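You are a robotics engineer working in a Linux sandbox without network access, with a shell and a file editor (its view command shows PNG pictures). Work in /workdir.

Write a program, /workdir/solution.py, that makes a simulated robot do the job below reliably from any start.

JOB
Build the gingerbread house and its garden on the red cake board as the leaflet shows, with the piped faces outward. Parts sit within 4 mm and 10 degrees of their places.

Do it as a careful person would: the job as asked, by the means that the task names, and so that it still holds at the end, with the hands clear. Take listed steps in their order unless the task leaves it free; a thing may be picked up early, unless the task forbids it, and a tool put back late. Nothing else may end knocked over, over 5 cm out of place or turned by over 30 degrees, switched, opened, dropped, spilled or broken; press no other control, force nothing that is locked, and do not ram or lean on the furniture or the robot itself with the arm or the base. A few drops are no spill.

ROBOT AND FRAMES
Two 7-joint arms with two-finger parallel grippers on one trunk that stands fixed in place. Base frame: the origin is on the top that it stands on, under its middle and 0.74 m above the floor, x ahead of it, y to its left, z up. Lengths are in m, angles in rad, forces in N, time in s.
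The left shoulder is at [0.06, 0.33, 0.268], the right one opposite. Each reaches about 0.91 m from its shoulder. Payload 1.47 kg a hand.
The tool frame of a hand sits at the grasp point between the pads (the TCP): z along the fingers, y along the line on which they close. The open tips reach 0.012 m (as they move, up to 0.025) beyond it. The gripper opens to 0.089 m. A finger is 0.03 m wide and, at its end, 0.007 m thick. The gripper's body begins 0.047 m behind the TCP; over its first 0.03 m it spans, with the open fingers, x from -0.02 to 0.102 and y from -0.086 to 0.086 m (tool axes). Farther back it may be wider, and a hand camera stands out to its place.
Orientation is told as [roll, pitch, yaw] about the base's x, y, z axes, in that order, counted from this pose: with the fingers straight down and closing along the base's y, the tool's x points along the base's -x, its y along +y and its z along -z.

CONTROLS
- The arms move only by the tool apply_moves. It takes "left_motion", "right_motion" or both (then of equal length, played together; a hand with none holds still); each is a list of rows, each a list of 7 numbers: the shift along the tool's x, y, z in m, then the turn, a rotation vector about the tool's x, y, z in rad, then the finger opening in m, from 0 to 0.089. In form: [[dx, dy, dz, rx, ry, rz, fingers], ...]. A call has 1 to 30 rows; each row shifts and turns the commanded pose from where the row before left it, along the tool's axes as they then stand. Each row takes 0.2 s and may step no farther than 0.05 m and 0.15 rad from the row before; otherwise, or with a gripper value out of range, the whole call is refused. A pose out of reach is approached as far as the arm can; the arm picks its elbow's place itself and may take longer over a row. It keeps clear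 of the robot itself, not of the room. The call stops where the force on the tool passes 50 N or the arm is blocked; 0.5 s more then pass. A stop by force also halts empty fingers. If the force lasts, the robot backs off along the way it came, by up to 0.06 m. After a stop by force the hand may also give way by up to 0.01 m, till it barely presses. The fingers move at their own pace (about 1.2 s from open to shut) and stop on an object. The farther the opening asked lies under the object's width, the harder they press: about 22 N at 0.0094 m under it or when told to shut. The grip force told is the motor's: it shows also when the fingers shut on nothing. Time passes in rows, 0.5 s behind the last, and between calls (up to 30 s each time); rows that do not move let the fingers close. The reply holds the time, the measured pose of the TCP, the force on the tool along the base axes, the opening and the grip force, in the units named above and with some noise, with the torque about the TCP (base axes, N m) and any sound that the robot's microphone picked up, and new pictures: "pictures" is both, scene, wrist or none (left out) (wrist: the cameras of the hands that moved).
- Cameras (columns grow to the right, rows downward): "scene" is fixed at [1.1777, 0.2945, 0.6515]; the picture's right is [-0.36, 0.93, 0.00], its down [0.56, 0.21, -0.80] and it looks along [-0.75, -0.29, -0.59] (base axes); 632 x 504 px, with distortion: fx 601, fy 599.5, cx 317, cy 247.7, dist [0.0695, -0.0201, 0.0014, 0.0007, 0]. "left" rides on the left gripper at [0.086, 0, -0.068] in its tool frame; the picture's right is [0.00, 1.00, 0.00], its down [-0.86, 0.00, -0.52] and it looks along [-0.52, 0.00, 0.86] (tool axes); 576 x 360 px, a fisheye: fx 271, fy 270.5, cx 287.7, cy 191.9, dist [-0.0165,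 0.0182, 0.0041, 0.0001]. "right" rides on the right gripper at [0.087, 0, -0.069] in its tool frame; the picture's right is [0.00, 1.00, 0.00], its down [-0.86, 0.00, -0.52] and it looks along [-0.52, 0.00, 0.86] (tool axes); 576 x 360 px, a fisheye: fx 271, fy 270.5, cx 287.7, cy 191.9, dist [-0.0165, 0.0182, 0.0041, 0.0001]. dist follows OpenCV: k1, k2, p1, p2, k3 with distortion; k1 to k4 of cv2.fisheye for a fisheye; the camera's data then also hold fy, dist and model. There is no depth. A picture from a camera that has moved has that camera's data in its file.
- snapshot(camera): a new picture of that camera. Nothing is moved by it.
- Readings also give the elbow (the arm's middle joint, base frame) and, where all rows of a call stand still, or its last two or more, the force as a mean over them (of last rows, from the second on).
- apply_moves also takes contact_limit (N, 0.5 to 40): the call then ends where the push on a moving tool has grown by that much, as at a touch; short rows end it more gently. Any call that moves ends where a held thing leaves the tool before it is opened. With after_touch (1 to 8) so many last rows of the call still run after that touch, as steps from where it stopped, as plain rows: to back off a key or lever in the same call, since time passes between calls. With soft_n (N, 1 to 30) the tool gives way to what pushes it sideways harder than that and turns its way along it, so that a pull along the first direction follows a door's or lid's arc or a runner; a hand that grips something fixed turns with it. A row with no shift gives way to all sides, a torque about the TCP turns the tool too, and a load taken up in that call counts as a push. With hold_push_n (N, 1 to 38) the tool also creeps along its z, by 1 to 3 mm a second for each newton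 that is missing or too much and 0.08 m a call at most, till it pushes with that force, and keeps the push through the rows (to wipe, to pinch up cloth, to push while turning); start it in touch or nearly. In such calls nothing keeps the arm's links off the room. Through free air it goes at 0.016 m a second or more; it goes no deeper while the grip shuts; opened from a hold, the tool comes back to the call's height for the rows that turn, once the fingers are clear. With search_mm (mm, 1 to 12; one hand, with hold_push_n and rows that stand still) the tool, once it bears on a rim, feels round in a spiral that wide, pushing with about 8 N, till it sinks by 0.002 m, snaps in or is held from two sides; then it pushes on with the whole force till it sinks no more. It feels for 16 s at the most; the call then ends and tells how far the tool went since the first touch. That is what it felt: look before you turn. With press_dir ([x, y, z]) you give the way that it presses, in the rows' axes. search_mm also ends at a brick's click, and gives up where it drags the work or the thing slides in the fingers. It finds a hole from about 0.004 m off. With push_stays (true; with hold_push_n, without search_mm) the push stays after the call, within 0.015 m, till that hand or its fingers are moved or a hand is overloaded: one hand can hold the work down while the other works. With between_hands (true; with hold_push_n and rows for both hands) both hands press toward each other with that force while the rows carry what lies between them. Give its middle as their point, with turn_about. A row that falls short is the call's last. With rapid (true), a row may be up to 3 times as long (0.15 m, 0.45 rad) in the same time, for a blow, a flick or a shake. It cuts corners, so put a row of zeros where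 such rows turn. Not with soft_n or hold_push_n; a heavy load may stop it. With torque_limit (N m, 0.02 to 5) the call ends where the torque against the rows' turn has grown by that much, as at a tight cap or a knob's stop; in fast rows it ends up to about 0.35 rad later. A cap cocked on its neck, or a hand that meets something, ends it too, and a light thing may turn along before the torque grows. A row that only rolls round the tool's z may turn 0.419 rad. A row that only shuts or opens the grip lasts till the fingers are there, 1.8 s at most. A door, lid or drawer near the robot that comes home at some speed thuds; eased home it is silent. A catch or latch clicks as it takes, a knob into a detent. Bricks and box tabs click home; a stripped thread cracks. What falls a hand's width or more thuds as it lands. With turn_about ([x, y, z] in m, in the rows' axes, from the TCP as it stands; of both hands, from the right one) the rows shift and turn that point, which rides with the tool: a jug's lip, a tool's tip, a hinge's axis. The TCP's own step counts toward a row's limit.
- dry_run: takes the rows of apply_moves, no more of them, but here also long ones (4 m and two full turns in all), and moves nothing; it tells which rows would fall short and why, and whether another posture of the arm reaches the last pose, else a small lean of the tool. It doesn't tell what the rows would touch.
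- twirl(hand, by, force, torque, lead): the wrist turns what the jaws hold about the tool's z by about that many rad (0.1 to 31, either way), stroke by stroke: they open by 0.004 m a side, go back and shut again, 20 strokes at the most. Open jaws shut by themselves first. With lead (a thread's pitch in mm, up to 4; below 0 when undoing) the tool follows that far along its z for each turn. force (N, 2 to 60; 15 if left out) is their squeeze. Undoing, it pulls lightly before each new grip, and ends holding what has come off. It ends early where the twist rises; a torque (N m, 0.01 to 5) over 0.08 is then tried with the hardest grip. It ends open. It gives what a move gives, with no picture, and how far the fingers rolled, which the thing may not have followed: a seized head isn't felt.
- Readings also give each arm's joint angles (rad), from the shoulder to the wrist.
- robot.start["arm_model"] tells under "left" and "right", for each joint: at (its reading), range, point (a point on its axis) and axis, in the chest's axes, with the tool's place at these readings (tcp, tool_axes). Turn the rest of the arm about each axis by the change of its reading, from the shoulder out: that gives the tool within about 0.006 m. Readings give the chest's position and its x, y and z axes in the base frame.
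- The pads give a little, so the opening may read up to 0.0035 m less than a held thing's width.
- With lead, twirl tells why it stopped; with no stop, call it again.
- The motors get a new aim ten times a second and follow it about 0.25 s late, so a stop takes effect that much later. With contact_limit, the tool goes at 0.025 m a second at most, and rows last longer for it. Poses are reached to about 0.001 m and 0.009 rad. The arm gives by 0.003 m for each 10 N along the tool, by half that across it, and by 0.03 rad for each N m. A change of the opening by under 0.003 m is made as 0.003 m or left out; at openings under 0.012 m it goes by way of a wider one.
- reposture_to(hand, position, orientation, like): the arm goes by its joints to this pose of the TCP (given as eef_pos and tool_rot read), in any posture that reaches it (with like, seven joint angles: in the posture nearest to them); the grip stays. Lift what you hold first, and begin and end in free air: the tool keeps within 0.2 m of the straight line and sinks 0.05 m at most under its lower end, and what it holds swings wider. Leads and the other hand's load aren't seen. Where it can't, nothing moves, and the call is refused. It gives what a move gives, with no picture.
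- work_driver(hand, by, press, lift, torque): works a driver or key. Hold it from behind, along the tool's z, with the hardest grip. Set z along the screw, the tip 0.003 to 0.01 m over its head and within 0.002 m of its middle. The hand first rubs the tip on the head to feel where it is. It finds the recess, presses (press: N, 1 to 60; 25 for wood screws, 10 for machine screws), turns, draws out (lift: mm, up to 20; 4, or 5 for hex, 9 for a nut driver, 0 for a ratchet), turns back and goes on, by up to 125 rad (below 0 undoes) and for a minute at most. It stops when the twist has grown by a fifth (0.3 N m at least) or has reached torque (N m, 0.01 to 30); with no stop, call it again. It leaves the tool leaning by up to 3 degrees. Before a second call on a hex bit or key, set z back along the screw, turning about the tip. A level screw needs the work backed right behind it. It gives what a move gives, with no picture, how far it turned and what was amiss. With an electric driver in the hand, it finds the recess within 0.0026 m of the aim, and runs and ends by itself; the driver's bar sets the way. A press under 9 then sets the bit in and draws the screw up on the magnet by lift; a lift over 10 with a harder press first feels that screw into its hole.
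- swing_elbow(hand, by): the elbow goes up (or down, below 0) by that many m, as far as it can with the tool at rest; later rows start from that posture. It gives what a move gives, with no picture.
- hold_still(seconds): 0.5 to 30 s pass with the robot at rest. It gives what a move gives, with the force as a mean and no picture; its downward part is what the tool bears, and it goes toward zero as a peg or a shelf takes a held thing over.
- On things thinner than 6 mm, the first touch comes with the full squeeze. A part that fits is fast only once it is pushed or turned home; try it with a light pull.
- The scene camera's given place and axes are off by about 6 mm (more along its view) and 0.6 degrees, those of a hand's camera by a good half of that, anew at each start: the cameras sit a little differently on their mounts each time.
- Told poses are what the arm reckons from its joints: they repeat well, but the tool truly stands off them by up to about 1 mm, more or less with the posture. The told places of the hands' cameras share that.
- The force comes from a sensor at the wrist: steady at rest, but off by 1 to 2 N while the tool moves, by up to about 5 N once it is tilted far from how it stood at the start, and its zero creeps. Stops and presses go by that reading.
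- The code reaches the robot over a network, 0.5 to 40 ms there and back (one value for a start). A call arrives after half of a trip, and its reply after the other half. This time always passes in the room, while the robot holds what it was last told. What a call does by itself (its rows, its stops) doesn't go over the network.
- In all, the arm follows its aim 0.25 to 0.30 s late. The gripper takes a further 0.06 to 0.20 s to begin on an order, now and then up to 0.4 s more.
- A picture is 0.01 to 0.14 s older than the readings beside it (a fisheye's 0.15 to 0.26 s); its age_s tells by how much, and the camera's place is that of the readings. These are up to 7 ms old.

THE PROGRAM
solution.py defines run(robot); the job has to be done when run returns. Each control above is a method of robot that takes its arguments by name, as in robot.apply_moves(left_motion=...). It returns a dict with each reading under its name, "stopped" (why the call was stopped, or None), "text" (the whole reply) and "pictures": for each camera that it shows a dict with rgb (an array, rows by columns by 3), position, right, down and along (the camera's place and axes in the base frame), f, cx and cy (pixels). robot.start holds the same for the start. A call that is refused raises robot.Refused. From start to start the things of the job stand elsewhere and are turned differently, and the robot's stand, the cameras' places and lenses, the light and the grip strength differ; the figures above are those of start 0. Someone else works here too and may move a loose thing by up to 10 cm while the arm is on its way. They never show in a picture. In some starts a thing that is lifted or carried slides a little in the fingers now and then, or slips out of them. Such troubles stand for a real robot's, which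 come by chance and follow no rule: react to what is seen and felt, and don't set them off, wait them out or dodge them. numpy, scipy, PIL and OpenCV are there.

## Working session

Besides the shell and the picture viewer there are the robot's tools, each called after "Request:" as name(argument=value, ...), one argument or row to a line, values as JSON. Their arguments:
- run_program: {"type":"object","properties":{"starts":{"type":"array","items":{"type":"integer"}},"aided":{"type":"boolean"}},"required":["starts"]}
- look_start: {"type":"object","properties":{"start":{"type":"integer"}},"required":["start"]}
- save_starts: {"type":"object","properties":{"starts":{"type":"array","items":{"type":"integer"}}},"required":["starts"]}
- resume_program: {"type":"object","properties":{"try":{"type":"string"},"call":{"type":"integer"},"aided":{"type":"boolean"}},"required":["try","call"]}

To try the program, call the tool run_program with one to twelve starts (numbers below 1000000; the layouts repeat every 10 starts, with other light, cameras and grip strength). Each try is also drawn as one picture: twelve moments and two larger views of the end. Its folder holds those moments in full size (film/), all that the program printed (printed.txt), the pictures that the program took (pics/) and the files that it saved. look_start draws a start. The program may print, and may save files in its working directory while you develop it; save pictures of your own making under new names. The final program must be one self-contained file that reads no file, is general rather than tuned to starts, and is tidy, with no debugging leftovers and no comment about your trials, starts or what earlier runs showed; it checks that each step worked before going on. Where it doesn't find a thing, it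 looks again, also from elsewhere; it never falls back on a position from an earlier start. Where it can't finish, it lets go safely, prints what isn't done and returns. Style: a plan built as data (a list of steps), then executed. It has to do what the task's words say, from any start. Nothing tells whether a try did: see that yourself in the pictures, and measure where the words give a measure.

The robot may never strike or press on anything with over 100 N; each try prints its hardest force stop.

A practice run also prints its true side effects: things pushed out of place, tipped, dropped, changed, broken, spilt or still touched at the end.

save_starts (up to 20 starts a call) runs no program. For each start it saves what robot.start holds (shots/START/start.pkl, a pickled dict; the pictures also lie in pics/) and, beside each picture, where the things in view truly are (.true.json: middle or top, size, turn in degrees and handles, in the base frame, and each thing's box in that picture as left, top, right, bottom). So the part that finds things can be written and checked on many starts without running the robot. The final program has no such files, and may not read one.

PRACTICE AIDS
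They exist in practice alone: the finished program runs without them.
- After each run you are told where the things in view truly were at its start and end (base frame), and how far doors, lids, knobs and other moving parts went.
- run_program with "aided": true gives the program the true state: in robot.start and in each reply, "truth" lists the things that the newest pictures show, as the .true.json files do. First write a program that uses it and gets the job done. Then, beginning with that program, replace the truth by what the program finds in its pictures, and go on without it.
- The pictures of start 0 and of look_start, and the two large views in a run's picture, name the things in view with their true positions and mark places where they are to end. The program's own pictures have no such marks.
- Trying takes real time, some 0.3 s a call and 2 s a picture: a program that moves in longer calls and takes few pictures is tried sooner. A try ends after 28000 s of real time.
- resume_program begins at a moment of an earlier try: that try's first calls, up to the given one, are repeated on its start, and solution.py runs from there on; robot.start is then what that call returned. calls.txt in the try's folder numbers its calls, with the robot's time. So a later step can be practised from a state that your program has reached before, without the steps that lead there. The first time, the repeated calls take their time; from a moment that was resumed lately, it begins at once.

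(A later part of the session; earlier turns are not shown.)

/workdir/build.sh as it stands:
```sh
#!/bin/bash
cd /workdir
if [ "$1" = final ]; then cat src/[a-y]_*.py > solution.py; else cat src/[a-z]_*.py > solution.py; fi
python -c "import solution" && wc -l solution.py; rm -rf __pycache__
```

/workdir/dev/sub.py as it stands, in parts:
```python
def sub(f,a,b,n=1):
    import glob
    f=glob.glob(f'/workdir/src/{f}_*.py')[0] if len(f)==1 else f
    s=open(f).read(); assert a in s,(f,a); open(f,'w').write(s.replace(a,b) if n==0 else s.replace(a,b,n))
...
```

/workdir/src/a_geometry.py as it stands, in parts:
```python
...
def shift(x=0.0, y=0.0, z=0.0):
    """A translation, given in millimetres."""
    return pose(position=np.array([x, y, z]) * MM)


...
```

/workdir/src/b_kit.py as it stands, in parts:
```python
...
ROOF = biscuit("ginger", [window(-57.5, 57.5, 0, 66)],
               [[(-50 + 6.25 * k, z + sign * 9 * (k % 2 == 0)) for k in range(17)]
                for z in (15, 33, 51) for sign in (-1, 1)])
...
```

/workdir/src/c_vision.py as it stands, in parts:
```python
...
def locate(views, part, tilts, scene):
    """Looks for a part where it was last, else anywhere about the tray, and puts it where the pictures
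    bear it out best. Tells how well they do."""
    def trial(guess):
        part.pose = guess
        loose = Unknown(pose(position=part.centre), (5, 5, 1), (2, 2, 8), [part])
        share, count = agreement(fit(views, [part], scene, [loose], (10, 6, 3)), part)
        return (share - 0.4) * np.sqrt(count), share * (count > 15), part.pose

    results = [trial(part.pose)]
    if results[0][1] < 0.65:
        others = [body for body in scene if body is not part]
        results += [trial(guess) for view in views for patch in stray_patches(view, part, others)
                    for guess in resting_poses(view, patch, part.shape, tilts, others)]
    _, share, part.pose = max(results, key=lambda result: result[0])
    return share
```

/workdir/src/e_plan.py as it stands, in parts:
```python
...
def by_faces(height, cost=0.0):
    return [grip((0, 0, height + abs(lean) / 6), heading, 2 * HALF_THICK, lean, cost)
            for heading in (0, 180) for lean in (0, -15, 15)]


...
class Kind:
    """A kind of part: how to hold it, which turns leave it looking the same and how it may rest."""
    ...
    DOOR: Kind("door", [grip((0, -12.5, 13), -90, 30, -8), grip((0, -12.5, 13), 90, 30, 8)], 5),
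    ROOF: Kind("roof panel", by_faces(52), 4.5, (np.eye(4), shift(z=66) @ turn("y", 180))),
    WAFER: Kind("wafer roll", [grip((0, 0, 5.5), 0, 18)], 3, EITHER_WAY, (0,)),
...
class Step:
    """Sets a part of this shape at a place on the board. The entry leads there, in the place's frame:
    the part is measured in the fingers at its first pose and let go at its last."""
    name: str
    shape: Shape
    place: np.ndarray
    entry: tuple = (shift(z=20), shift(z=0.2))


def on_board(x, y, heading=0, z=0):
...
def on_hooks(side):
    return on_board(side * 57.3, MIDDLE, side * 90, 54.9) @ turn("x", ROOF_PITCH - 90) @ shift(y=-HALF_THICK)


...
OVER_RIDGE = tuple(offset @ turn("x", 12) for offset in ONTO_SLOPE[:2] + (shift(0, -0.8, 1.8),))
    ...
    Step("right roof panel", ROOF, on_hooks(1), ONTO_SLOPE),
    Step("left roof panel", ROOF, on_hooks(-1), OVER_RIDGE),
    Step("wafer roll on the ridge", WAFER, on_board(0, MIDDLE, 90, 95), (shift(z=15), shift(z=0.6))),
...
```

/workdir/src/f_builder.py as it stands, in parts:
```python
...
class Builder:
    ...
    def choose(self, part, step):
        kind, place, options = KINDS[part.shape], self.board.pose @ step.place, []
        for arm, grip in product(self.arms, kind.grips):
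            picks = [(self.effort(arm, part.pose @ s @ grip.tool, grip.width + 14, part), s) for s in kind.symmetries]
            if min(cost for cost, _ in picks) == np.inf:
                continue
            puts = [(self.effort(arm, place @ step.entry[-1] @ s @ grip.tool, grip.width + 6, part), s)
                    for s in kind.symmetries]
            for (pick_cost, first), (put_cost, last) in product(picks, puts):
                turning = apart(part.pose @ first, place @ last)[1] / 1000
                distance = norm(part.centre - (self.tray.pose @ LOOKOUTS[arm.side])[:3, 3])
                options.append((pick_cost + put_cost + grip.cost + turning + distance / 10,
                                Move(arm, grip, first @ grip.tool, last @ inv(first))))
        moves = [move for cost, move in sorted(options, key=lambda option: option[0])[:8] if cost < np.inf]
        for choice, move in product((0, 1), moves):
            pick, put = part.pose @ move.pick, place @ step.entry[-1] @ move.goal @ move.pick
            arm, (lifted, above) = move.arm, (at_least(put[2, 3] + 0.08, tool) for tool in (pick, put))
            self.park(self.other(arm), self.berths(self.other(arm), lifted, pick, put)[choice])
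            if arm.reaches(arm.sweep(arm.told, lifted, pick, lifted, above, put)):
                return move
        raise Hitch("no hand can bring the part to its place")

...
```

```bash
cd /workdir/dev; cat sub.py; cat > ed.py <<'E'
from sub import *
sub('e','''    ROOF: Kind("roof panel", by_faces(52), 4.5,''','''    ROOF: Kind("roof panel", by_faces(38) + by_faces(52, 0.5), 4.5,''')
sub('c','''    if results[0][1] < 0.65:''','''    if results[0][0] < 2:''')
E
python3 ed.py; cd ..; ./build.sh; cd dev; cat fake.py | head -70
```

```text
def sub(f,a,b,n=1):
    import glob
    f=glob.glob(f'/workdir/src/{f}_*.py')[0] if len(f)==1 else f
    s=open(f).read(); assert a in s,(f,a); open(f,'w').write(s.replace(a,b) if n==0 else s.replace(a,b,n))
def cut(f,a,b,new):
    """replaces from a up to (not including) b"""
    import glob
    f=glob.glob(f'/workdir/src/{f}_*.py')[0] if len(f)==1 else f
    s=open(f).read(); i=s.index(a); j=s.index(b,i+1) if b else len(s); open(f,'w').write(s[:i]+new+s[j:])
1464 solution.py
# kinematic stand-in robot: checks the logic and the planner without pictures
import sys; sys.path.insert(0,'/workdir'); import os; os.chdir('/tmp')
import pickle,json,numpy as np, solution as S
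from scipy.spatial.transform import Rotation
from lib import truth_board
k=int(sys.argv[1]) if len(sys.argv)>1 else 0
B=truth_board(json.load(open(f'/workdir/shots/{k}/pics/000_scene.true.json'))['things'])
if len(sys.argv)>2: dx,dy,da=map(float,sys.argv[2:5]); B=S.shift(dx,dy)@B@S.turn('z',da)
class Fake:
    replay=True
    class Refused(Exception): pass
    def __init__(s):
        s.start=pickle.load(open(f'/workdir/shots/{k}/start.pkl','rb')); s.r=dict(s.start)
    def apply_moves(s,**a):
        for h in('left','right'):
            if h+'_motion' not in a: continue
            M=S.pose(Rotation.from_euler('xyz',s.r[h+'_tool_rot']).as_matrix(),s.r[h+'_eef_pos'])@S.downward(180)
            assert 0<len(a[h+'_motion'])<=30
            for row in a[h+'_motion']:
                assert np.linalg.norm(row[:3])<=.05 and np.linalg.norm(row[3:6])<=.15; M=M@S.twist(row[:6])
            s.r[h+'_eef_pos']=M[:3,3]; s.r[h+'_tool_rot']=Rotation.from_matrix((M@S.inv(S.downward(180)))[:3,:3]).as_euler('xyz')
            arm=[x for x in S._S['b'].arms if x.side==h][0]
            s.r[h+'_width']=max(row[6],W.get(h,0)/1000); s.r[h+'_grip_force']=5; s.r[h+'_joint angles']=[0]*6+[-arm.sense*arm.wrist(M)[3]]
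        s.r['time_s']+=.5+.2*len(a.get('left_motion',a.get('right_motion')))
        return dict(s.r)
    def dry_run(s,**a): return {'text':'every row is in reach'}
W={}
def calibrate(self,views,r):
    M=B@S.inv(self.board.pose)
    for b in self.scene: b.pose=M@b.pose
S.Builder.look=S.Builder.look_at=S.Builder.look_in_hand=lambda *a,**k:1.0; S.Builder.calibrate=calibrate; S.Builder.inspect=lambda *a:None
S.Arm.gripping=True; S.Builder.find_kit=lambda s:(calibrate(s,0,0),True)[1]
ch=S.Builder.choose
def choose(self,*a):
    m=ch(self,*a)
    if m: W[m.arm.side]=m.grip.width
    return m
S.Builder.choose=choose
S.run(Fake())
```

```bash
cd /workdir/dev; for k in 0 1 2 3 4 5 6 7 8 9; do python3 fake.py $k >/tmp/o.txt 2>&1; echo $k $(head -3 /tmp/o.txt | tr '\n' ' ') $(grep -A3 "STEP.*roof" /tmp/log.txt | grep move | cut -c13-70); done
```

```text
0 The house and its garden are built. real 20 cpu 21 move left [ -0. -0. 62.7 0. 180. 0. ] [0. 0. move left [ 0. 0. 62.7 180. 0. 0. ] [0. 0.
1 The house and its garden are built. real 21 cpu 22 move left [ -0. -0. 62.7 0. 180. 0. ] [0. 0. move left [ 0. 0. 62.7 180. 0. 0. ] [0. 0.
2 The house and its garden are built. real 20 cpu 22 move left [ -0. -0. 62.7 0. 180. 0. ] [0. 0. move left [ 0. 0. 62.7 180. 0. 0. ] [0. 0.
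3 The house and its garden are built. real 26 cpu 27 move left [ -0. -0. 62.7 0. 180. 0. ] [0. 0. move left [ 0. 0. 62.7 180. 0. 0. ] [0. 0.
4 The house and its garden are built. real 25 cpu 26 move left [ -0. -0. 62.7 0. 180. 0. ] [0. 0. move left [ 0. 0. 62.7 180. 0. 0. ] [0. 0.
5 The house and its garden are built. real 24 cpu 25 move left [ -0. -0. 62.7 0. 180. 0. ] [0. 0. move left [ 0. 0. 62.7 180. 0. 0. ] [0. 0.
6 The house and its garden are built. real 23 cpu 24 move left [ -0. -0. 62.7 0. 180. 0. ] [0. 0. move left [ 0. 0. 62.7 180. 0. 0. ] [0. 0.
7 The house and its garden are built. real 22 cpu 23 move left [ -0. -0. 62.7 0. 180. 0. ] [0. 0. move left [ 0. 0. 62.7 180. 0. 0. ] [0. 0.
8 The house and its garden are built. real 21 cpu 22 move left [ -0. -0. 62.7 0. 180. 0. ] [0. 0. move left [ 0. 0. 62.7 180. 0. 0. ] [0. 0.
9 The house and its garden are built. real 24 cpu 24 move left [ -0. -0. 62.7 0. 180. 0. ] [0. 0. move left [ 0. 0. 62.7 180. 0. 0. ] [0. 0.
```

```bash
cd /workdir/dev; cat > ed.py <<'E'
from sub import *
sub('e','''by_faces(38) + by_faces(52, 0.5), 4.5,''','''by_faces(38), 4.5,''')
sub('e','''    entry: tuple = (shift(z=20), shift(z=0.2))
''','''    entry: tuple = (shift(z=20), shift(z=0.2))
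    grips: list = None  # where the usual ones won't do
''')
sub('e','''on_hooks(-1), OVER_RIDGE)''','''on_hooks(-1), OVER_RIDGE, by_faces(52))''')
sub('f','''product(self.arms, kind.grips)''','''product(self.arms, step.grips or kind.grips)''')
E
python3 ed.py; cd ..; ./build.sh; cd dev; for k in 0 ; do python3 fake.py $k >/tmp/o.txt 2>&1; echo $k $(head -3 /tmp/o.txt | tr '\n' ' ') $(grep -A3 "STEP.*roof" /tmp/log.txt | grep move | cut -c13-70); done; free -m; df -h /workdir | tail -1; du -sh ../runs
```

```text
1465 solution.py
0 The house and its garden are built. real 22 cpu 23 move left [ -0. -0. 62.7 0. 180. 0. ] [0. 0. move left [ 0. 0. 76.7 180. 0. 0. ] [0. 0.
               total        used        free      shared  buff/cache   available
Mem:            3984         391        3129          13         717        3593
Swap:              0           0           0
/dev/vda        252G   19G   63G  23% /
16G	../runs
```

Request:
run_program(
  starts=[60,61,62,63,64,65,66,67],
  aided=true,
)

```text
start 60: the program ran to its end; ended at 839 s after 465 calls; force stops 0; side effects: none; picture: runs/025_start60/film.png
truly, at the start (base frame, m): red cake board middle [0.458, 0.094, 0.02], turned 45.0 degrees; gingerbread gable middle [0.217, 0.004, 0.058], turned 45.0 degrees; gingerbread gable middle [0.552, 0.334, 0.058], turned 45.0 degrees; gingerbread roof panel middle [0.262, -0.042, 0.043], turned 45.0 degrees; gingerbread roof panel middle [0.597, 0.288, 0.043], turned 45.0 degrees; gingerbread side panel middle [0.329, -0.067, 0.036], turned 45.0 degrees; gingerbread side panel middle [0.621, 0.22, 0.036], turned 45.0 degrees; chocolate door middle [0.187, -0.116, 0.033], turned 45.0 degrees; forked tree biscuit middle [0.258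, -0.137, 0.043], turned 45.0 degrees; pointed tree biscuit middle [0.311, -0.177, 0.052], turned 45.0 degrees; gingerbread fence middle [0.378, -0.11, 0.026], turned 45.0 degrees; forked tree biscuit middle [0.693, 0.29, 0.043], turned 45.0 degrees; pointed tree biscuit middle [0.731, 0.237, 0.052], turned 45.0 degrees; gingerbread fence middle [0.663, 0.17, 0.026], turned 45.0 degrees; wafer roll middle [0.573, -0.023, 0.019], turned -45.0 degrees; yellow fruit drop middle [0.431, -0.149, 0.021], turned 45.0 degrees
truly, at the end (base frame, m): red cake board middle [0.458, 0.094, 0.02], turned 45.0 degrees; gingerbread gable middle [0.459, 0.094, 0.07], turned 45.0 degrees; gingerbread gable middle [0.399, 0.155, 0.07], turned -136.0 degrees; gingerbread roof panel middle [0.405, 0.103, 0.098], turned -45.0 degrees; gingerbread roof panel middle [0.452, 0.147, 0.098], turned 135.0 degrees; gingerbread side panel middle [0.395, 0.092, 0.048], turned -46.0 degrees; gingerbread side panel middle [0.462, 0.156, 0.048], turned 135.0 degrees; chocolate door middle [0.464, 0.089, 0.045], turned 45.0 degrees; forked tree biscuit middle [0.357, 0.055, 0.055], turned 45.0 degrees; pointed tree biscuit middle [0.358, 0.055, 0.064], turned -45.0 degrees; gingerbread fence middle [0.453, -0.029, 0.038], turned 45.0 degrees; forked tree biscuit middle [0.499, 0.195, 0.055], turned 44.0 degrees; pointed tree biscuit middle [0.499, 0.194, 0.064], turned -46.0 degrees; gingerbread fence middle [0.581, 0.097, 0.038], turned 45.0 degrees; wafer roll middle [0.429, 0.125, 0.126], turned -135.0 degrees; yellow fruit drop middle [0.473, 0.041, 0.033], turned 45.0 degrees
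@ 435 pick
front right drop: the part is not where it was
The house and its garden are built.
real 1271 cpu 115

start 61: the program ran to its end; ended at 486 s after 247 calls; force stops 0; side effects: none; picture: runs/025_start61/film.png
truly, at the start (base frame, m): red cake board middle [0.417, 0.03, 0.02], turned 44.0 degrees; gingerbread gable middle [0.175, -0.056, 0.058], turned 44.0 degrees; gingerbread gable middle [0.515, 0.268, 0.058], turned 44.0 degrees; gingerbread roof panel middle [0.219, -0.103, 0.043], turned 44.0 degrees; gingerbread roof panel middle [0.56, 0.221, 0.043], turned 44.0 degrees; gingerbread side panel middle [0.286, -0.13, 0.036], turned 44.0 degrees; gingerbread side panel middle [0.583, 0.153, 0.036], turned 44.0 degrees; chocolate door middle [0.143, -0.176, 0.033], turned 44.0 degrees; forked tree biscuit middle [0.213, -0.199, 0.043], turned 44.0 degrees; pointed tree biscuit middle [0.266, -0.239, 0.052], turned 44.0 degrees; gingerbread fence middle [0.334, -0.173, 0.026], turned 44.0 degrees; forked tree biscuit middle [0.655, 0.222, 0.043], turned 44.0 degrees; pointed tree biscuit middle [0.693, 0.168, 0.052], turned 44.0 degrees; gingerbread fence middle [0.624, 0.103, 0.026], turned 44.0 degrees; wafer roll middle [0.531, -0.09, 0.019], turned -46.0 degrees; yellow fruit drop middle [0.386, -0.213, 0.021], turned 44.0 degrees
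truly, at the end (base frame, m): red cake board middle [0.417, 0.03, 0.02], turned 44.0 degrees; gingerbread gable middle [0.418, 0.03, 0.07], turned 44.0 degrees; gingerbread gable middle [0.358, 0.091, 0.07], turned -136.0 degrees; gingerbread roof panel middle [0.365, 0.038, 0.099], turned -46.0 degrees; gingerbread roof panel middle [0.412, 0.082, 0.098], turned 134.0 degrees; gingerbread side panel middle [0.355, 0.028, 0.048], turned -46.0 degrees; gingerbread side panel middle [0.422, 0.093, 0.048], turned 134.0 degrees; chocolate door middle [0.423, 0.024, 0.045], turned 44.0 degrees; forked tree biscuit middle [0.213, -0.199, 0.043], turned 44.0 degrees; pointed tree biscuit middle [0.266, -0.239, 0.052], turned 44.0 degrees; gingerbread fence middle [0.334, -0.173, 0.026], turned 44.0 degrees; forked tree biscuit middle [0.655, 0.222, 0.043], turned 44.0 degrees; pointed tree biscuit middle [0.693, 0.168, 0.052], turned 44.0 degrees; gingerbread fence middle [0.624, 0.103, 0.026], turned 44.0 degrees; wafer roll middle [0.531, -0.09, 0.019], turned -46.0 degrees; yellow fruit drop middle [0.386, -0.213, 0.021], turned 44.0 degrees
@ 179 pick
wafer roll on the ridge: the part is not where it was
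@ 196 pick
wafer roll on the ridge: the part is not where it was
@ 213 pick
wafer roll on the ridge: the part is not where it was
@ 229 choose
wafer roll on the ridge: no hand can bring the part to its place
@ 238 choose
wafer roll on the ridge: no hand can bring the part to its place
Not done: wafer roll on the ridge, left forked tree, right forked tree, left pointed tree, right pointed tree, left fence, right fence, back left drop, back right drop, front left drop, front right drop
real 693 cpu 57

start 62: the program ran to its end; ended at 848 s after 459 calls; force stops 0; side effects: none; picture: runs/025_start62/film.png
truly, at the start (base frame, m): red cake board middle [0.414, 0.028, 0.02], turned 47.0 degrees; gingerbread gable middle [0.177, -0.073, 0.058], turned 47.0 degrees; gingerbread gable middle [0.498, 0.271, 0.058], turned 47.0 degrees; gingerbread roof panel middle [0.225, -0.117, 0.043], turned 47.0 degrees; gingerbread roof panel middle [0.545, 0.227, 0.043], turned 47.0 degrees; gingerbread side panel middle [0.293, -0.139, 0.036], turned 47.0 degrees; gingerbread side panel middle [0.572, 0.161, 0.036], turned 47.0 degrees; chocolate door middle [0.154, -0.194, 0.033], turned 47.0 degrees; forked tree biscuit middle [0.225, -0.213, 0.043], turned 47.0 degrees; pointed tree biscuit middle [0.279, -0.25, 0.052], turned 47.0 degrees; gingerbread fence middle [0.344, -0.18, 0.026], turned 47.0 degrees; forked tree biscuit middle [0.64, 0.234, 0.043], turned 47.0 degrees; pointed tree biscuit middle [0.681, 0.182, 0.052], turned 47.0 degrees; gingerbread fence middle [0.617, 0.113, 0.026], turned 47.0 degrees; wafer roll middle [0.535, -0.085, 0.019], turned -43.0 degrees; yellow fruit drop middle [0.398, -0.217, 0.021], turned 47.0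 degrees
truly, at the end (base frame, m): red cake board middle [0.414, 0.028, 0.02], turned 47.0 degrees; gingerbread gable middle [0.415, 0.028, 0.07], turned 47.0 degrees; gingerbread gable middle [0.352, 0.086, 0.07], turned -132.0 degrees; gingerbread roof panel middle [0.362, 0.033, 0.099], turned -43.0 degrees; gingerbread roof panel middle [0.406, 0.08, 0.099], turned 137.0 degrees; gingerbread side panel middle [0.352, 0.022, 0.048], turned -43.0 degrees; gingerbread side panel middle [0.415, 0.091, 0.048], turned 137.0 degrees; chocolate door middle [0.42, 0.022, 0.045], turned 47.0 degrees; forked tree biscuit middle [0.316, -0.017, 0.055], turned 47.0 degrees; pointed tree biscuit middle [0.316, -0.017, 0.064], turned -43.0 degrees; gingerbread fence middle [0.415, -0.096, 0.038], turned 47.0 degrees; forked tree biscuit middle [0.451, 0.131, 0.055], turned 47.0 degrees; pointed tree biscuit middle [0.452, 0.131, 0.064], turned -43.0 degrees; gingerbread fence middle [0.538, 0.036, 0.038], turned 47.0 degrees; wafer roll middle [0.384, 0.056, 0.126], turned -133.0 degrees; yellow fruit drop middle [0.431, -0.025, 0.033], turned 47.0 degrees
The house and its garden are built.
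real 1283 cpu 112

start 63: the program ran to its end; ended at 870 s after 469 calls; force stops 0; side effects: none; picture: runs/025_start63/film.png
truly, at the start (base frame, m): red cake board middle [0.42, 0.032, 0.02], turned 44.0 degrees; gingerbread gable middle [0.179, -0.057, 0.058], turned 44.0 degrees; gingerbread gable middle [0.515, 0.271, 0.058], turned 44.0 degrees; gingerbread roof panel middle [0.224, -0.103, 0.043], turned 44.0 degrees; gingerbread roof panel middle [0.561, 0.225, 0.043], turned 44.0 degrees; gingerbread side panel middle [0.291, -0.129, 0.036], turned 44.0 degrees; gingerbread side panel middle [0.584, 0.157, 0.036], turned 44.0 degrees; chocolate door middle [0.149, -0.177, 0.033], turned 44.0 degrees; forked tree biscuit middle [0.219, -0.199, 0.043], turned 44.0 degrees; pointed tree biscuit middle [0.272, -0.238, 0.052], turned 44.0 degrees; gingerbread fence middle [0.34, -0.172, 0.026], turned 44.0 degrees; forked tree biscuit middle [0.656, 0.227, 0.043], turned 44.0 degrees; pointed tree biscuit middle [0.694, 0.173, 0.052], turned 44.0 degrees; gingerbread fence middle [0.626, 0.107, 0.026], turned 44.0 degrees; wafer roll middle [0.535, -0.086, 0.019], turned -46.0 degrees; yellow fruit drop middle [0.392, -0.212, 0.021], turned 44.0 degrees
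truly, at the end (base frame, m): red cake board middle [0.42, 0.032, 0.02], turned 44.0 degrees; gingerbread gable middle [0.421, 0.032, 0.07], turned 44.0 degrees; gingerbread gable middle [0.361, 0.093, 0.07], turned -136.0 degrees; gingerbread roof panel middle [0.368, 0.04, 0.099], turned -46.0 degrees; gingerbread roof panel middle [0.414, 0.085, 0.099], turned 134.0 degrees; gingerbread side panel middle [0.358, 0.03, 0.048], turned -46.0 degrees; gingerbread side panel middle [0.425, 0.095, 0.048], turned 134.0 degrees; chocolate door middle [0.426, 0.026, 0.045], turned 44.0 degrees; forked tree biscuit middle [0.319, -0.007, 0.055], turned 44.0 degrees; pointed tree biscuit middle [0.32, -0.008, 0.064], turned -46.0 degrees; gingerbread fence middle [0.416, -0.092, 0.038], turned 44.0 degrees; forked tree biscuit middle [0.462, 0.132, 0.055], turned 44.0 degrees; pointed tree biscuit middle [0.463, 0.132, 0.064], turned -46.0 degrees; gingerbread fence middle [0.544, 0.034, 0.038], turned 45.0 degrees; wafer roll middle [0.391, 0.063, 0.126], turned -136.0 degrees; yellow fruit drop middle [0.435, -0.021, 0.033], turned 71.0 degrees
@ 373 pick
back left drop: the part is not where it was
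The house and its garden are built.
real 1241 cpu 117

start 64: the program ran to its end; ended at 528 s after 259 calls; force stops 0; side effects: none; picture: runs/025_start64/film.png
truly, at the start (base frame, m): red cake board middle [0.462, 0.085, 0.02], turned 45.0 degrees; gingerbread gable middle [0.222, -0.007, 0.058], turned 45.0 degrees; gingerbread gable middle [0.553, 0.326, 0.058], turned 45.0 degrees; gingerbread roof panel middle [0.268, -0.053, 0.043], turned 45.0 degrees; gingerbread roof panel middle [0.599, 0.28, 0.043], turned 45.0 degrees; gingerbread side panel middle [0.335, -0.077, 0.036], turned 45.0 degrees; gingerbread side panel middle [0.624, 0.213, 0.036], turned 45.0 degrees; chocolate door middle [0.193, -0.127, 0.033], turned 45.0 degrees; forked tree biscuit middle [0.264, -0.148, 0.043], turned 45.0 degrees; pointed tree biscuit middle [0.317, -0.187, 0.052], turned 45.0 degrees; gingerbread fence middle [0.384, -0.12, 0.026], turned 45.0 degrees; forked tree biscuit middle [0.695, 0.284, 0.043], turned 45.0 degrees; pointed tree biscuit middle [0.734, 0.231, 0.052], turned 45.0 degrees; gingerbread fence middle [0.667, 0.164, 0.026], turned 45.0 degrees; wafer roll middle [0.579, -0.031, 0.019], turned -45.0 degrees; yellow fruit drop middle [0.437, -0.159, 0.021], turned 45.0 degrees
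truly, at the end (base frame, m): red cake board middle [0.462, 0.085, 0.02], turned 45.0 degrees; gingerbread gable middle [0.462, 0.086, 0.07], turned 45.0 degrees; gingerbread gable middle [0.402, 0.146, 0.07], turned -135.0 degrees; gingerbread roof panel middle [0.409, 0.093, 0.099], turned -45.0 degrees; gingerbread roof panel middle [0.456, 0.138, 0.099], turned 135.0 degrees; gingerbread side panel middle [0.399, 0.083, 0.048], turned -45.0 degrees; gingerbread side panel middle [0.465, 0.148, 0.048], turned 135.0 degrees; chocolate door middle [0.468, 0.079, 0.045], turned 45.0 degrees; forked tree biscuit middle [0.264, -0.148, 0.043], turned 45.0 degrees; pointed tree biscuit middle [0.317, -0.187, 0.052], turned 45.0 degrees; gingerbread fence middle [0.384, -0.12, 0.026], turned 45.0 degrees; forked tree biscuit middle [0.695, 0.284, 0.043], turned 45.0 degrees; pointed tree biscuit middle [0.734, 0.231, 0.052], turned 45.0 degrees; gingerbread fence middle [0.667, 0.164, 0.026], turned 45.0 degrees; wafer roll middle [0.579, -0.031, 0.019], turned -45.0 degrees; yellow fruit drop middle [0.437, -0.159, 0.021], turned 45.0 degrees
@ 187 pick
wafer roll on the ridge: the board is not to be seen
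@ 203 pick
wafer roll on the ridge: the board is not to be seen
@ 219 pick
wafer roll on the ridge: the board is not to be seen
@ 235 pick
wafer roll on the ridge: the board is not to be seen
@ 251 pick
wafer roll on the ridge: the board is not to be seen
Not done: wafer roll on the ridge, left forked tree, right forked tree, left pointed tree, right pointed tree, left fence, right fence, back left drop, back right drop, front left drop, front right drop
real 727 cpu 59

start 65: the program ran to its end; ended at 563 s after 305 calls; force stops 0; side effects: wg ridge broken; picture: runs/025_start65/film.png
truly, at the start (base frame, m): red cake board middle [0.444, 0.07, 0.02], turned 43.0 degrees; gingerbread gable middle [0.201, -0.014, 0.058], turned 43.0 degrees; gingerbread gable middle [0.544, 0.307, 0.058], turned 43.0 degrees; gingerbread roof panel middle [0.245, -0.061, 0.043], turned 43.0 degrees; gingerbread roof panel middle [0.588, 0.26, 0.043], turned 43.0 degrees; gingerbread side panel middle [0.311, -0.088, 0.036], turned 43.0 degrees; gingerbread side panel middle [0.611, 0.192, 0.036], turned 43.0 degrees; chocolate door middle [0.168, -0.133, 0.033], turned 43.0 degrees; forked tree biscuit middle [0.238, -0.157, 0.043], turned 43.0 degrees; pointed tree biscuit middle [0.29, -0.197, 0.052], turned 43.0 degrees; gingerbread fence middle [0.359, -0.132, 0.026], turned 43.0 degrees; forked tree biscuit middle [0.684, 0.26, 0.043], turned 43.0 degrees; pointed tree biscuit middle [0.721, 0.206, 0.052], turned 43.0 degrees; gingerbread fence middle [0.651, 0.141, 0.026], turned 43.0 degrees; wafer roll middle [0.557, -0.05, 0.019], turned -47.0 degrees; yellow fruit drop middle [0.411, -0.173, 0.021], turned 43.0 degrees
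truly, at the end (base frame, m): red cake board middle [0.444, 0.07, 0.02], turned 43.0 degrees; gingerbread gable middle [0.445, 0.07, 0.07], turned 43.0 degrees; gingerbread gable middle [0.387, 0.131, 0.07], turned -137.0 degrees; gingerbread roof panel middle [0.393, 0.078, 0.098], turned -47.0 degrees; gingerbread roof panel middle [0.439, 0.122, 0.098], turned 133.0 degrees; gingerbread side panel middle [0.382, 0.068, 0.048], turned -47.0 degrees; gingerbread side panel middle [0.449, 0.132, 0.048], turned 133.0 degrees; chocolate door middle [0.45, 0.063, 0.045], turned 43.0 degrees; forked tree biscuit middle [0.238, -0.157, 0.043], turned 43.0 degrees; pointed tree biscuit middle [0.29, -0.197, 0.052], turned 43.0 degrees; gingerbread fence middle [0.359, -0.132, 0.026], turned 43.0 degrees; forked tree biscuit middle [0.684, 0.26, 0.043], turned 43.0 degrees; pointed tree biscuit middle [0.721, 0.206, 0.052], turned 43.0 degrees; gingerbread fence middle [0.651, 0.141, 0.026], turned 43.0 degrees; wafer roll middle [0.557, -0.051, 0.017], turned 134.0 degrees; yellow fruit drop middle [0.411, -0.173, 0.021], turned 43.0 degrees
@ 198 pick
wafer roll on the ridge: the fingers did not close on the part
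@ 234 pick
wafer roll on the ridge: the fingers did not close on the part
@ 252 pick
wafer roll on the ridge: the fingers met something
@ 284 pick
wafer roll on the ridge: the fingers did not close on the part
@ 296 choose
wafer roll on the ridge: no hand can bring the part to its place
Not done: wafer roll on the ridge, left forked tree, right forked tree, left pointed tree, right pointed tree, left fence, right fence, back left drop, back right drop, front left drop, front right drop
real 803 cpu 55

start 66: the program ran to its end; ended at 836 s after 453 calls; force stops 0; side effects: none; picture: runs/025_start66/film.png
truly, at the start (base frame, m): red cake board middle [0.451, 0.049, 0.02], turned 45.0 degrees; gingerbread gable middle [0.211, -0.044, 0.058], turned 45.0 degrees; gingerbread gable middle [0.541, 0.291, 0.058], turned 45.0 degrees; gingerbread roof panel middle [0.258, -0.09, 0.043], turned 45.0 degrees; gingerbread roof panel middle [0.587, 0.245, 0.043], turned 45.0 degrees; gingerbread side panel middle [0.325, -0.114, 0.036], turned 45.0 degrees; gingerbread side panel middle [0.613, 0.178, 0.036], turned 45.0 degrees; chocolate door middle [0.184, -0.165, 0.033], turned 45.0 degrees; forked tree biscuit middle [0.255, -0.185, 0.043], turned 45.0 degrees; pointed tree biscuit middle [0.308, -0.224, 0.052], turned 45.0 degrees; gingerbread fence middle [0.375, -0.156, 0.026], turned 45.0 degrees; forked tree biscuit middle [0.683, 0.249, 0.043], turned 45.0 degrees; pointed tree biscuit middle [0.722, 0.197, 0.052], turned 45.0 degrees; gingerbread fence middle [0.655, 0.129, 0.026], turned 45.0 degrees; wafer roll middle [0.569, -0.066, 0.019], turned -45.0 degrees; yellow fruit drop middle [0.428, -0.195, 0.021], turned 45.0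 degrees
truly, at the end (base frame, m): red cake board middle [0.451, 0.049, 0.02], turned 45.0 degrees; gingerbread gable middle [0.451, 0.049, 0.07], turned 45.0 degrees; gingerbread gable middle [0.391, 0.109, 0.07], turned -135.0 degrees; gingerbread roof panel middle [0.399, 0.056, 0.098], turned -45.0 degrees; gingerbread roof panel middle [0.443, 0.102, 0.098], turned 135.0 degrees; gingerbread side panel middle [0.389, 0.046, 0.048], turned -45.0 degrees; gingerbread side panel middle [0.454, 0.112, 0.048], turned 135.0 degrees; chocolate door middle [0.457, 0.043, 0.045], turned 46.0 degrees; forked tree biscuit middle [0.351, 0.007, 0.055], turned 45.0 degrees; pointed tree biscuit middle [0.351, 0.007, 0.064], turned -45.0 degrees; gingerbread fence middle [0.449, -0.074, 0.038], turned 45.0 degrees; forked tree biscuit middle [0.491, 0.15, 0.055], turned 45.0 degrees; pointed tree biscuit middle [0.491, 0.15, 0.064], turned -45.0 degrees; gingerbread fence middle [0.575, 0.053, 0.038], turned 45.0 degrees; wafer roll middle [0.421, 0.079, 0.126], turned 45.0 degrees; yellow fruit drop middle [0.467, -0.003, 0.033], turned 45.0 degrees
The house and its garden are built.
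real 1218 cpu 114

start 67: the program ran to its end; ended at 842 s after 469 calls; force stops 0; side effects: none; picture: runs/025_start67/film.png
truly, at the start (base frame, m): red cake board middle [0.391, 0.023, 0.02], turned 43.0 degrees; gingerbread gable middle [0.148, -0.06, 0.058], turned 43.0 degrees; gingerbread gable middle [0.491, 0.26, 0.058], turned 43.0 degrees; gingerbread roof panel middle [0.192, -0.108, 0.043], turned 43.0 degrees; gingerbread roof panel middle [0.536, 0.213, 0.043], turned 43.0 degrees; gingerbread side panel middle [0.259, -0.135, 0.036], turned 43.0 degrees; gingerbread side panel middle [0.558, 0.145, 0.036], turned 43.0 degrees; chocolate door middle [0.115, -0.179, 0.033], turned 43.0 degrees; forked tree biscuit middle [0.185, -0.203, 0.043], turned 43.0 degrees; pointed tree biscuit middle [0.237, -0.244, 0.052], turned 43.0 degrees; gingerbread fence middle [0.307, -0.179, 0.026], turned 43.0 degrees; forked tree biscuit middle [0.631, 0.213, 0.043], turned 43.0 degrees; pointed tree biscuit middle [0.668, 0.159, 0.052], turned 43.0 degrees; gingerbread fence middle [0.599, 0.094, 0.026], turned 43.0 degrees; wafer roll middle [0.504, -0.097, 0.019], turned -47.0 degrees; yellow fruit drop middle [0.358, -0.22, 0.021], turned 43.0 degrees
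truly, at the end (base frame, m): red cake board middle [0.391, 0.023, 0.02], turned 43.0 degrees; gingerbread gable middle [0.392, 0.024, 0.07], turned 43.0 degrees; gingerbread gable middle [0.333, 0.085, 0.07], turned -137.0 degrees; gingerbread roof panel middle [0.34, 0.031, 0.098], turned -47.0 degrees; gingerbread roof panel middle [0.386, 0.077, 0.099], turned 133.0 degrees; gingerbread side panel middle [0.328, 0.022, 0.048], turned -47.0 degrees; gingerbread side panel middle [0.396, 0.086, 0.048], turned 133.0 degrees; chocolate door middle [0.396, 0.017, 0.045], turned 42.0 degrees; forked tree biscuit middle [0.289, -0.015, 0.055], turned 43.0 degrees; pointed tree biscuit middle [0.289, -0.015, 0.064], turned -47.0 degrees; gingerbread fence middle [0.384, -0.1, 0.038], turned 43.0 degrees; forked tree biscuit middle [0.435, 0.122, 0.055], turned 43.0 degrees; pointed tree biscuit middle [0.436, 0.122, 0.064], turned -47.0 degrees; gingerbread fence middle [0.515, 0.023, 0.038], turned 43.0 degrees; wafer roll middle [0.363, 0.054, 0.126], turned -153.0 degrees; yellow fruit drop middle [0.405, -0.03, 0.033], turned 43.0 degrees
The house and its garden are built.
real 1271 cpu 115
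```

```bash
cd /workdir; ./lg 025_start61 "STEP wafer" "HITCH in choose" | head -40; echo; ./lg 025_start64 "STEP wafer" "HITCH" | head -12; echo;  ./lg 025_start65 "STEP wafer" "HITCH" | head -34
```

```text
[175 367.0] STEP wafer roll on the ridge
[176 367.0] move right [ 0. 0. 30.5 180. 0. 0. ] [ 0. 0. 0. 0. 0. 180.]
[177 373.5] r 19 [ 1.2 -164.3 67.2] F [ 0.2 -0.3 0.1] w 31.7 0.1 
[178 374.3] r 1 c3 [ -0.1 -164.6 67. ] F [-0.2 -0.6 0.3] w 31.7 0.1 
[179 375.1] fit 0.4 s [-0.2 -0.5 -0.1] [0.4 0. 0.3] [-0.3 0.1 0.3] [-0.3 -0.3 -0.1 -0. 0. 0.1] | white:0.81/505,0.94/406,0.95/554 wafer:0.65/31,0.24/62,0.43/42
[179 375.1] HITCH in pick the part is not where it was
[180 376.7] r 1 [ 0.2 -164.6 66.7] F [-0.1 -0.4 0.1] w 39.7 0.1 
[181 377.5] r 1 [ 0.2 -164.6 66.7] F [ 0.1 -0.4 0.1] w 39.7 0.0 
[182 379.4] r 7 [ 0.4 -164.1 106.6] F [ 0.1 -0.6 0.1] w 39.7 0.0 
[183 383.9] r 19 [-190.8 -194.2 150. ] F [-0.1 -0.4 0.4] w 89.0 0.0 
[184 384.7] repos r 0 [-190.5 -194.2 150. ] F [-0.1 -0.4 0.5] w 89.0 0.1 
[185 385.5] l 1 [250.8 50.9 169.9] F [-0.1 -0. 0. ] w 88.3 0.1 
[186 386.2] l 1 [250.8 50.9 169.9] F [-0.2 0.2 -0.1] w 88.3 0.1 
[187 388.1] l 7 [265.6 52.2 207. ] F [-0.1 -0.3 0.1] w 88.3 0.1 
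[188 389.3] l 3 [251.1 50.2 170.4] F [ 0.1 -0.3 0.3] w 88.3 0.1 
[188 389.3] STEP wafer roll on the ridge
[189 390.1] locate 1.1 s 0.8727272727272727 [ 395.8 -263.7 0.1 1.1 7.1 -40.5]
[190 394.7] l 13 [ 384. -233.9 137.7] F [-0.1 -0.1 -0.1] w 88.3 0.0 stopped in row 13 (left hand): the arm was blocked (upper arm on something outside); the commanded pose is now the measured one {'the left upper arm leant on some
[191 395.4] locate 0.5 s 0.5609756097560976 [ -0.2 -163.9 8.7 0.8 0.4 0.2]
[191 395.4] FOUND wafer roll [ -0.2 -163.9 8.7 0.8 0.4 0.2]
[192 399.0] l 11 [249.7 51.4 170.2] F [-0.3 -0.2 0.5] w 88.3 0.0 {'the left upper arm leant on something, up to 40 N': '', 'hardest press of base, trunk or arm so far': '52 N', 'stops so far': 1}
[193 399.0] move right [ 0. 0. 30.5 180. 0. 0. ] [0. 0. 0. 0. 0. 0.]
[194 404.3] r 19 [ 0.1 -164.4 65.4] F [ 0.1 -0.4 0.2] w 32.0 0.1 {'hardest press of base, trunk or arm so far': '52 N', 'stops so far': 1}
[195 405.0] r 1 c3 [ 0.1 -164.7 65.3] F [-0.1 -0.1 0.1] w 32.0 0.0 {'hardest press of base, trunk or arm so far': '52 N', 'stops so far': 1}
[196 405.8] fit 0.4 s [-0.2 -0.5 0.1] [0.5 0. 0.4] [-0.2 0. 0.2] [-1. 0.5 -0. 0.1 -0.1 -1.3] | white:0.81/504,0.92/406,0.96/562 wafer:0.47/32,0.23/62,0.43/42
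[196 405.8] HITCH in pick the part is not where it was
[197 407.6] r 1 [ 0.1 -165.1 65.3] F [ 0. -0.3 0.2] w 40.0 0.1 {'hardest press of base, trunk or arm so far': '52 N', 'stops so far': 1}
[198 408.3] r 1 [ 0.1 -165.1 65.3] F [-0.1 -0.1 0.2] w 40.0 0.1 {'hardest press of base, trunk or arm so far': '52 N', 'stops so far': 1}
[199 410.3] r 7 [ 0.9 -165.9 105.4] F [ 0.2 -0.6 0.7] w 40.0 0.2 {'hardest press of base, trunk or arm so far': '52 N', 'stops so far': 1}
[200 414.7] r 19 [-189.8 -193.4 149.5] F [-0.1 -0.4 0.5] w 89.0 0.0 {'hardest press of base, trunk or arm so far': '52 N', 'stops so far': 1}
[201 415.5] repos r 0 [-189.6 -193.2 149.5] F [ 0.1 -0.4 0.5] w 89.0 0.1 {'hardest press of base, trunk or arm so far': '52 N', 'stops so far': 1}
[202 416.2] l 1 [250.4 50.6 169.9] F [ 0.1 0. -0.2] w 88.3 0.0 {'hardest press of base, trunk or arm so far': '52 N', 'stops so far': 1}
[203 417.0] l 1 [250.4 50.6 169.9] F [-0.2 0.1 0.1] w 88.3 0.0 {'hardest press of base, trunk or arm so far': '52 N', 'stops so far': 1}
[204 418.9] l 7 [265.7 52. 206.6] F [0. 0. 0.] w 88.3 0.0 {'hardest press of base, trunk or arm so far': '52 N', 'stops so far': 1}
[205 420.1] l 3 [250.7 50.2 170. ] F [ 0. -0.1 0.5] w 88.3 0.0 {'hardest press of base, trunk or arm so far': '52 N', 'stops so far': 1}
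[205 420.1] STEP wafer roll on the ridge
[206 420.8] locate 0.7 s 0.5548387096774193 [ -0.7 -165.6 9.2 -0. 0.4 -1. ]
[207 425.5] l 15 [ -1.1 -166.6 124.5] F [-0.2 -0.5 0.4] w 88.3 0.1 {'hardest press of base, trunk or arm so far': '52 N', 'stops so far': 1}
[208 426.2] locate 0.1 s 0.576271186440678 [ -0.2 -164.3 8.7 0.2 0.3 -0. ]
[208 426.2] FOUND wafer roll [ -0.2 -164.3 8.7 0.2 0.3 -0. ]

[183 386.3] STEP wafer roll on the ridge
[184 386.3] move right [ 0. 0. 30.5 180. 0. 0. ] [0. 0. 0. 0. 0. 0.]
[185 392.6] r 19 [ 0.4 -164.4 66.8] F [ 0.4 -0.2 -0.5] w 32.5 0.1 
[186 393.4] r 1 c3 [ 0.1 -164.4 68.2] F [-0.1 0.5 -0.4] w 32.5 0.0 
[187 394.1] BOARD [-0.69 0.38 -0. 0. 0. 3.73] (np.float64(0.5651586765698852), 1481)
[187 394.1] BOARD [-3.01 -0.52 -0. 0. 0. 3.72] (np.float64(0.5658338960162053), 1481)
[187 394.1] HITCH in pick the board is not to be seen
[195 408.8] STEP wafer roll on the ridge
[196 409.6] BOARD [-2.23 -0.46 -0. -0. 0. 1.99] (np.float64(0.9072164948453608), 1649)
[196 409.6] locate 0.1 s 0.7791411042944786 [ -0.1 -164.8 9.2 0. 0.4 -0. ]
[197 413.1] l 13 [ -0. -164.9 124.6] F [ 0.1 -0.2 0.1] w 88.4 0.0 
[198 413.9] locate 0.1 s 0.8353658536585366 [ -0. -164.9 9.6 -0.2 0.2 0.1]

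[179 377.0] STEP wafer roll on the ridge
[180 377.0] move right [ 0. 0. 30.5 180. 0. 0. ] [0. 0. 0. 0. 0. 0.]
[181 383.0] r 19 [ 1.5 -163.6 68. ] F [-0.2 0.1 -0. ] w 32.5 0.1 
[182 383.7] r 1 c3 [ 0.4 -162.4 66.8] F [-0.2 -0.1 -0.2] w 32.5 0.0 
[183 384.5] fit 0.4 s [-0.4 0.4 -0.3] [-0. -0.2 -0.3] [ 0.2 0.6 -0.1] [-0.2 0.5 -0.3 -0.1 0.1 -0. ] | white:0.81/506,0.95/413,0.99/538 wafer:0.83/30,0.52/62,0.88/51
[184 387.2] r 7 c3 [ 0.2 -164.5 40.3] F [-0.1 0.1 -0.1] w 32.5 0.1 
[185 388.9] r 1 [ 0.2 -164.7 40.2] F [-0.1 0.1 -0.1] w 19.5 1.2 stopped in row 1 (right hand): the held thing left the tool; the commanded pose is now the measured one 
[186 389.7] r 1 [ 0.2 -164.7 40.3] F [-0.1 -0.1 -0.1] w 15.2 0.7 
[187 390.9] r 1 [ 0.1 -164.6 40.2] F [-0.1 0.1 0.1] w 30.0 0.0 
[188 392.5] r 1 [ 0.2 -164.7 40.2] F [0.1 0.1 0.1] w 14.5 0.0 stopped in row 1 (right hand): the held thing left the tool; the commanded pose is now the measured one 
[189 393.3] r 1 [ 0.2 -164.7 40.3] F [-0.3 -0. -0. ] w 14.7 0.2 
[190 394.2] r 1 [ 0.2 -164.7 40.2] F [-0.2 0.3 0. ] w 29.5 0.1 
[191 395.4] r 1 [ 0.2 -164.7 40.2] F [-0.1 -0.1 -0. ] w 15.2 0.3 
[192 396.1] r 1 [ 0.2 -164.7 40.2] F [0.1 0.2 0.1] w 15.2 0.6 
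[193 397.3] r 1 [ 0.2 -164.7 40.1] F [-0.4 0.1 -0.1] w 30.0 0.0 
[194 398.4] r 1 [ 0.1 -164.7 40.1] F [-0.2 0.3 0. ] w 15.2 0.6 
[195 399.2] r 1 [ 0.1 -164.7 40.1] F [-0.1 -0.1 0.2] w 15.2 0.3 
[196 400.3] r 1 [ 0.1 -164.7 40.1] F [0.1 0.3 0. ] w 30.0 0.1 
[197 401.5] r 1 [ 0.1 -164.7 40.1] F [-0.4 0.1 -0. ] w 15.2 0.7 
[198 402.2] r 1 [ 0.1 -164.7 40.1] F [-0.1 -0.1 -0. ] w 15.2 0.2 
[198 402.2] HITCH in pick the fingers did not close on the part
[207 415.9] STEP wafer roll on the ridge
[208 416.6] locate 0.1 s 0.6428571428571429 [ -0.5 -165.7 8.3 1.3 0. -0.2]
[209 420.4] l 13 [ -0.9 -166.3 126.1] F [0.3 0.6 0.2] w 88.7 0.0 
[210 421.1] locate 0.1 s 0.5489130434782609 [ -0.1 -164.3 7.8 3.8 1.7 0.4]
[211 422.8] l 3 [ 0.7 -164.3 189.9] F [0.1 0.4 0. ] w 88.7 0.0 
[212 423.5] locate 0.1 s 0.6304347826086957 [ -0.3 -165. 8.2 2.5 0.7 -0.3]
[213 425.0] l 3 [ 0.3 -166. 124.9] F [-0.1 0.2 0.2] w 88.7 0.1 
[214 425.7] locate 0.1 s 0.5737704918032787 [ -0.3 -164. 7.5 5.2 1.9 0.4]
[214 425.7] FOUND wafer roll [ -0.3 -164. 7.5 5.2 1.9 0.4]
[215 429.3] l 13 [250. 50.4 170.2] F [0.2 0.4 0.4] w 88.7 0.1 
[216 429.3] move right [ 0. 0. 30.5 180. 0. 0. ] [0. 0. 0. 0. 0. 0.]
[217 433.9] r 19 [ 1.1 -169.1 63.9] F [-0.1 -0.1 -0. ] w 32.5 0.0 
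[218 434.6] r 1 c3 [ 1.4 -168.7 64.1] F [-0.2 0.3 -0.2] w 32.5 0.0 
```

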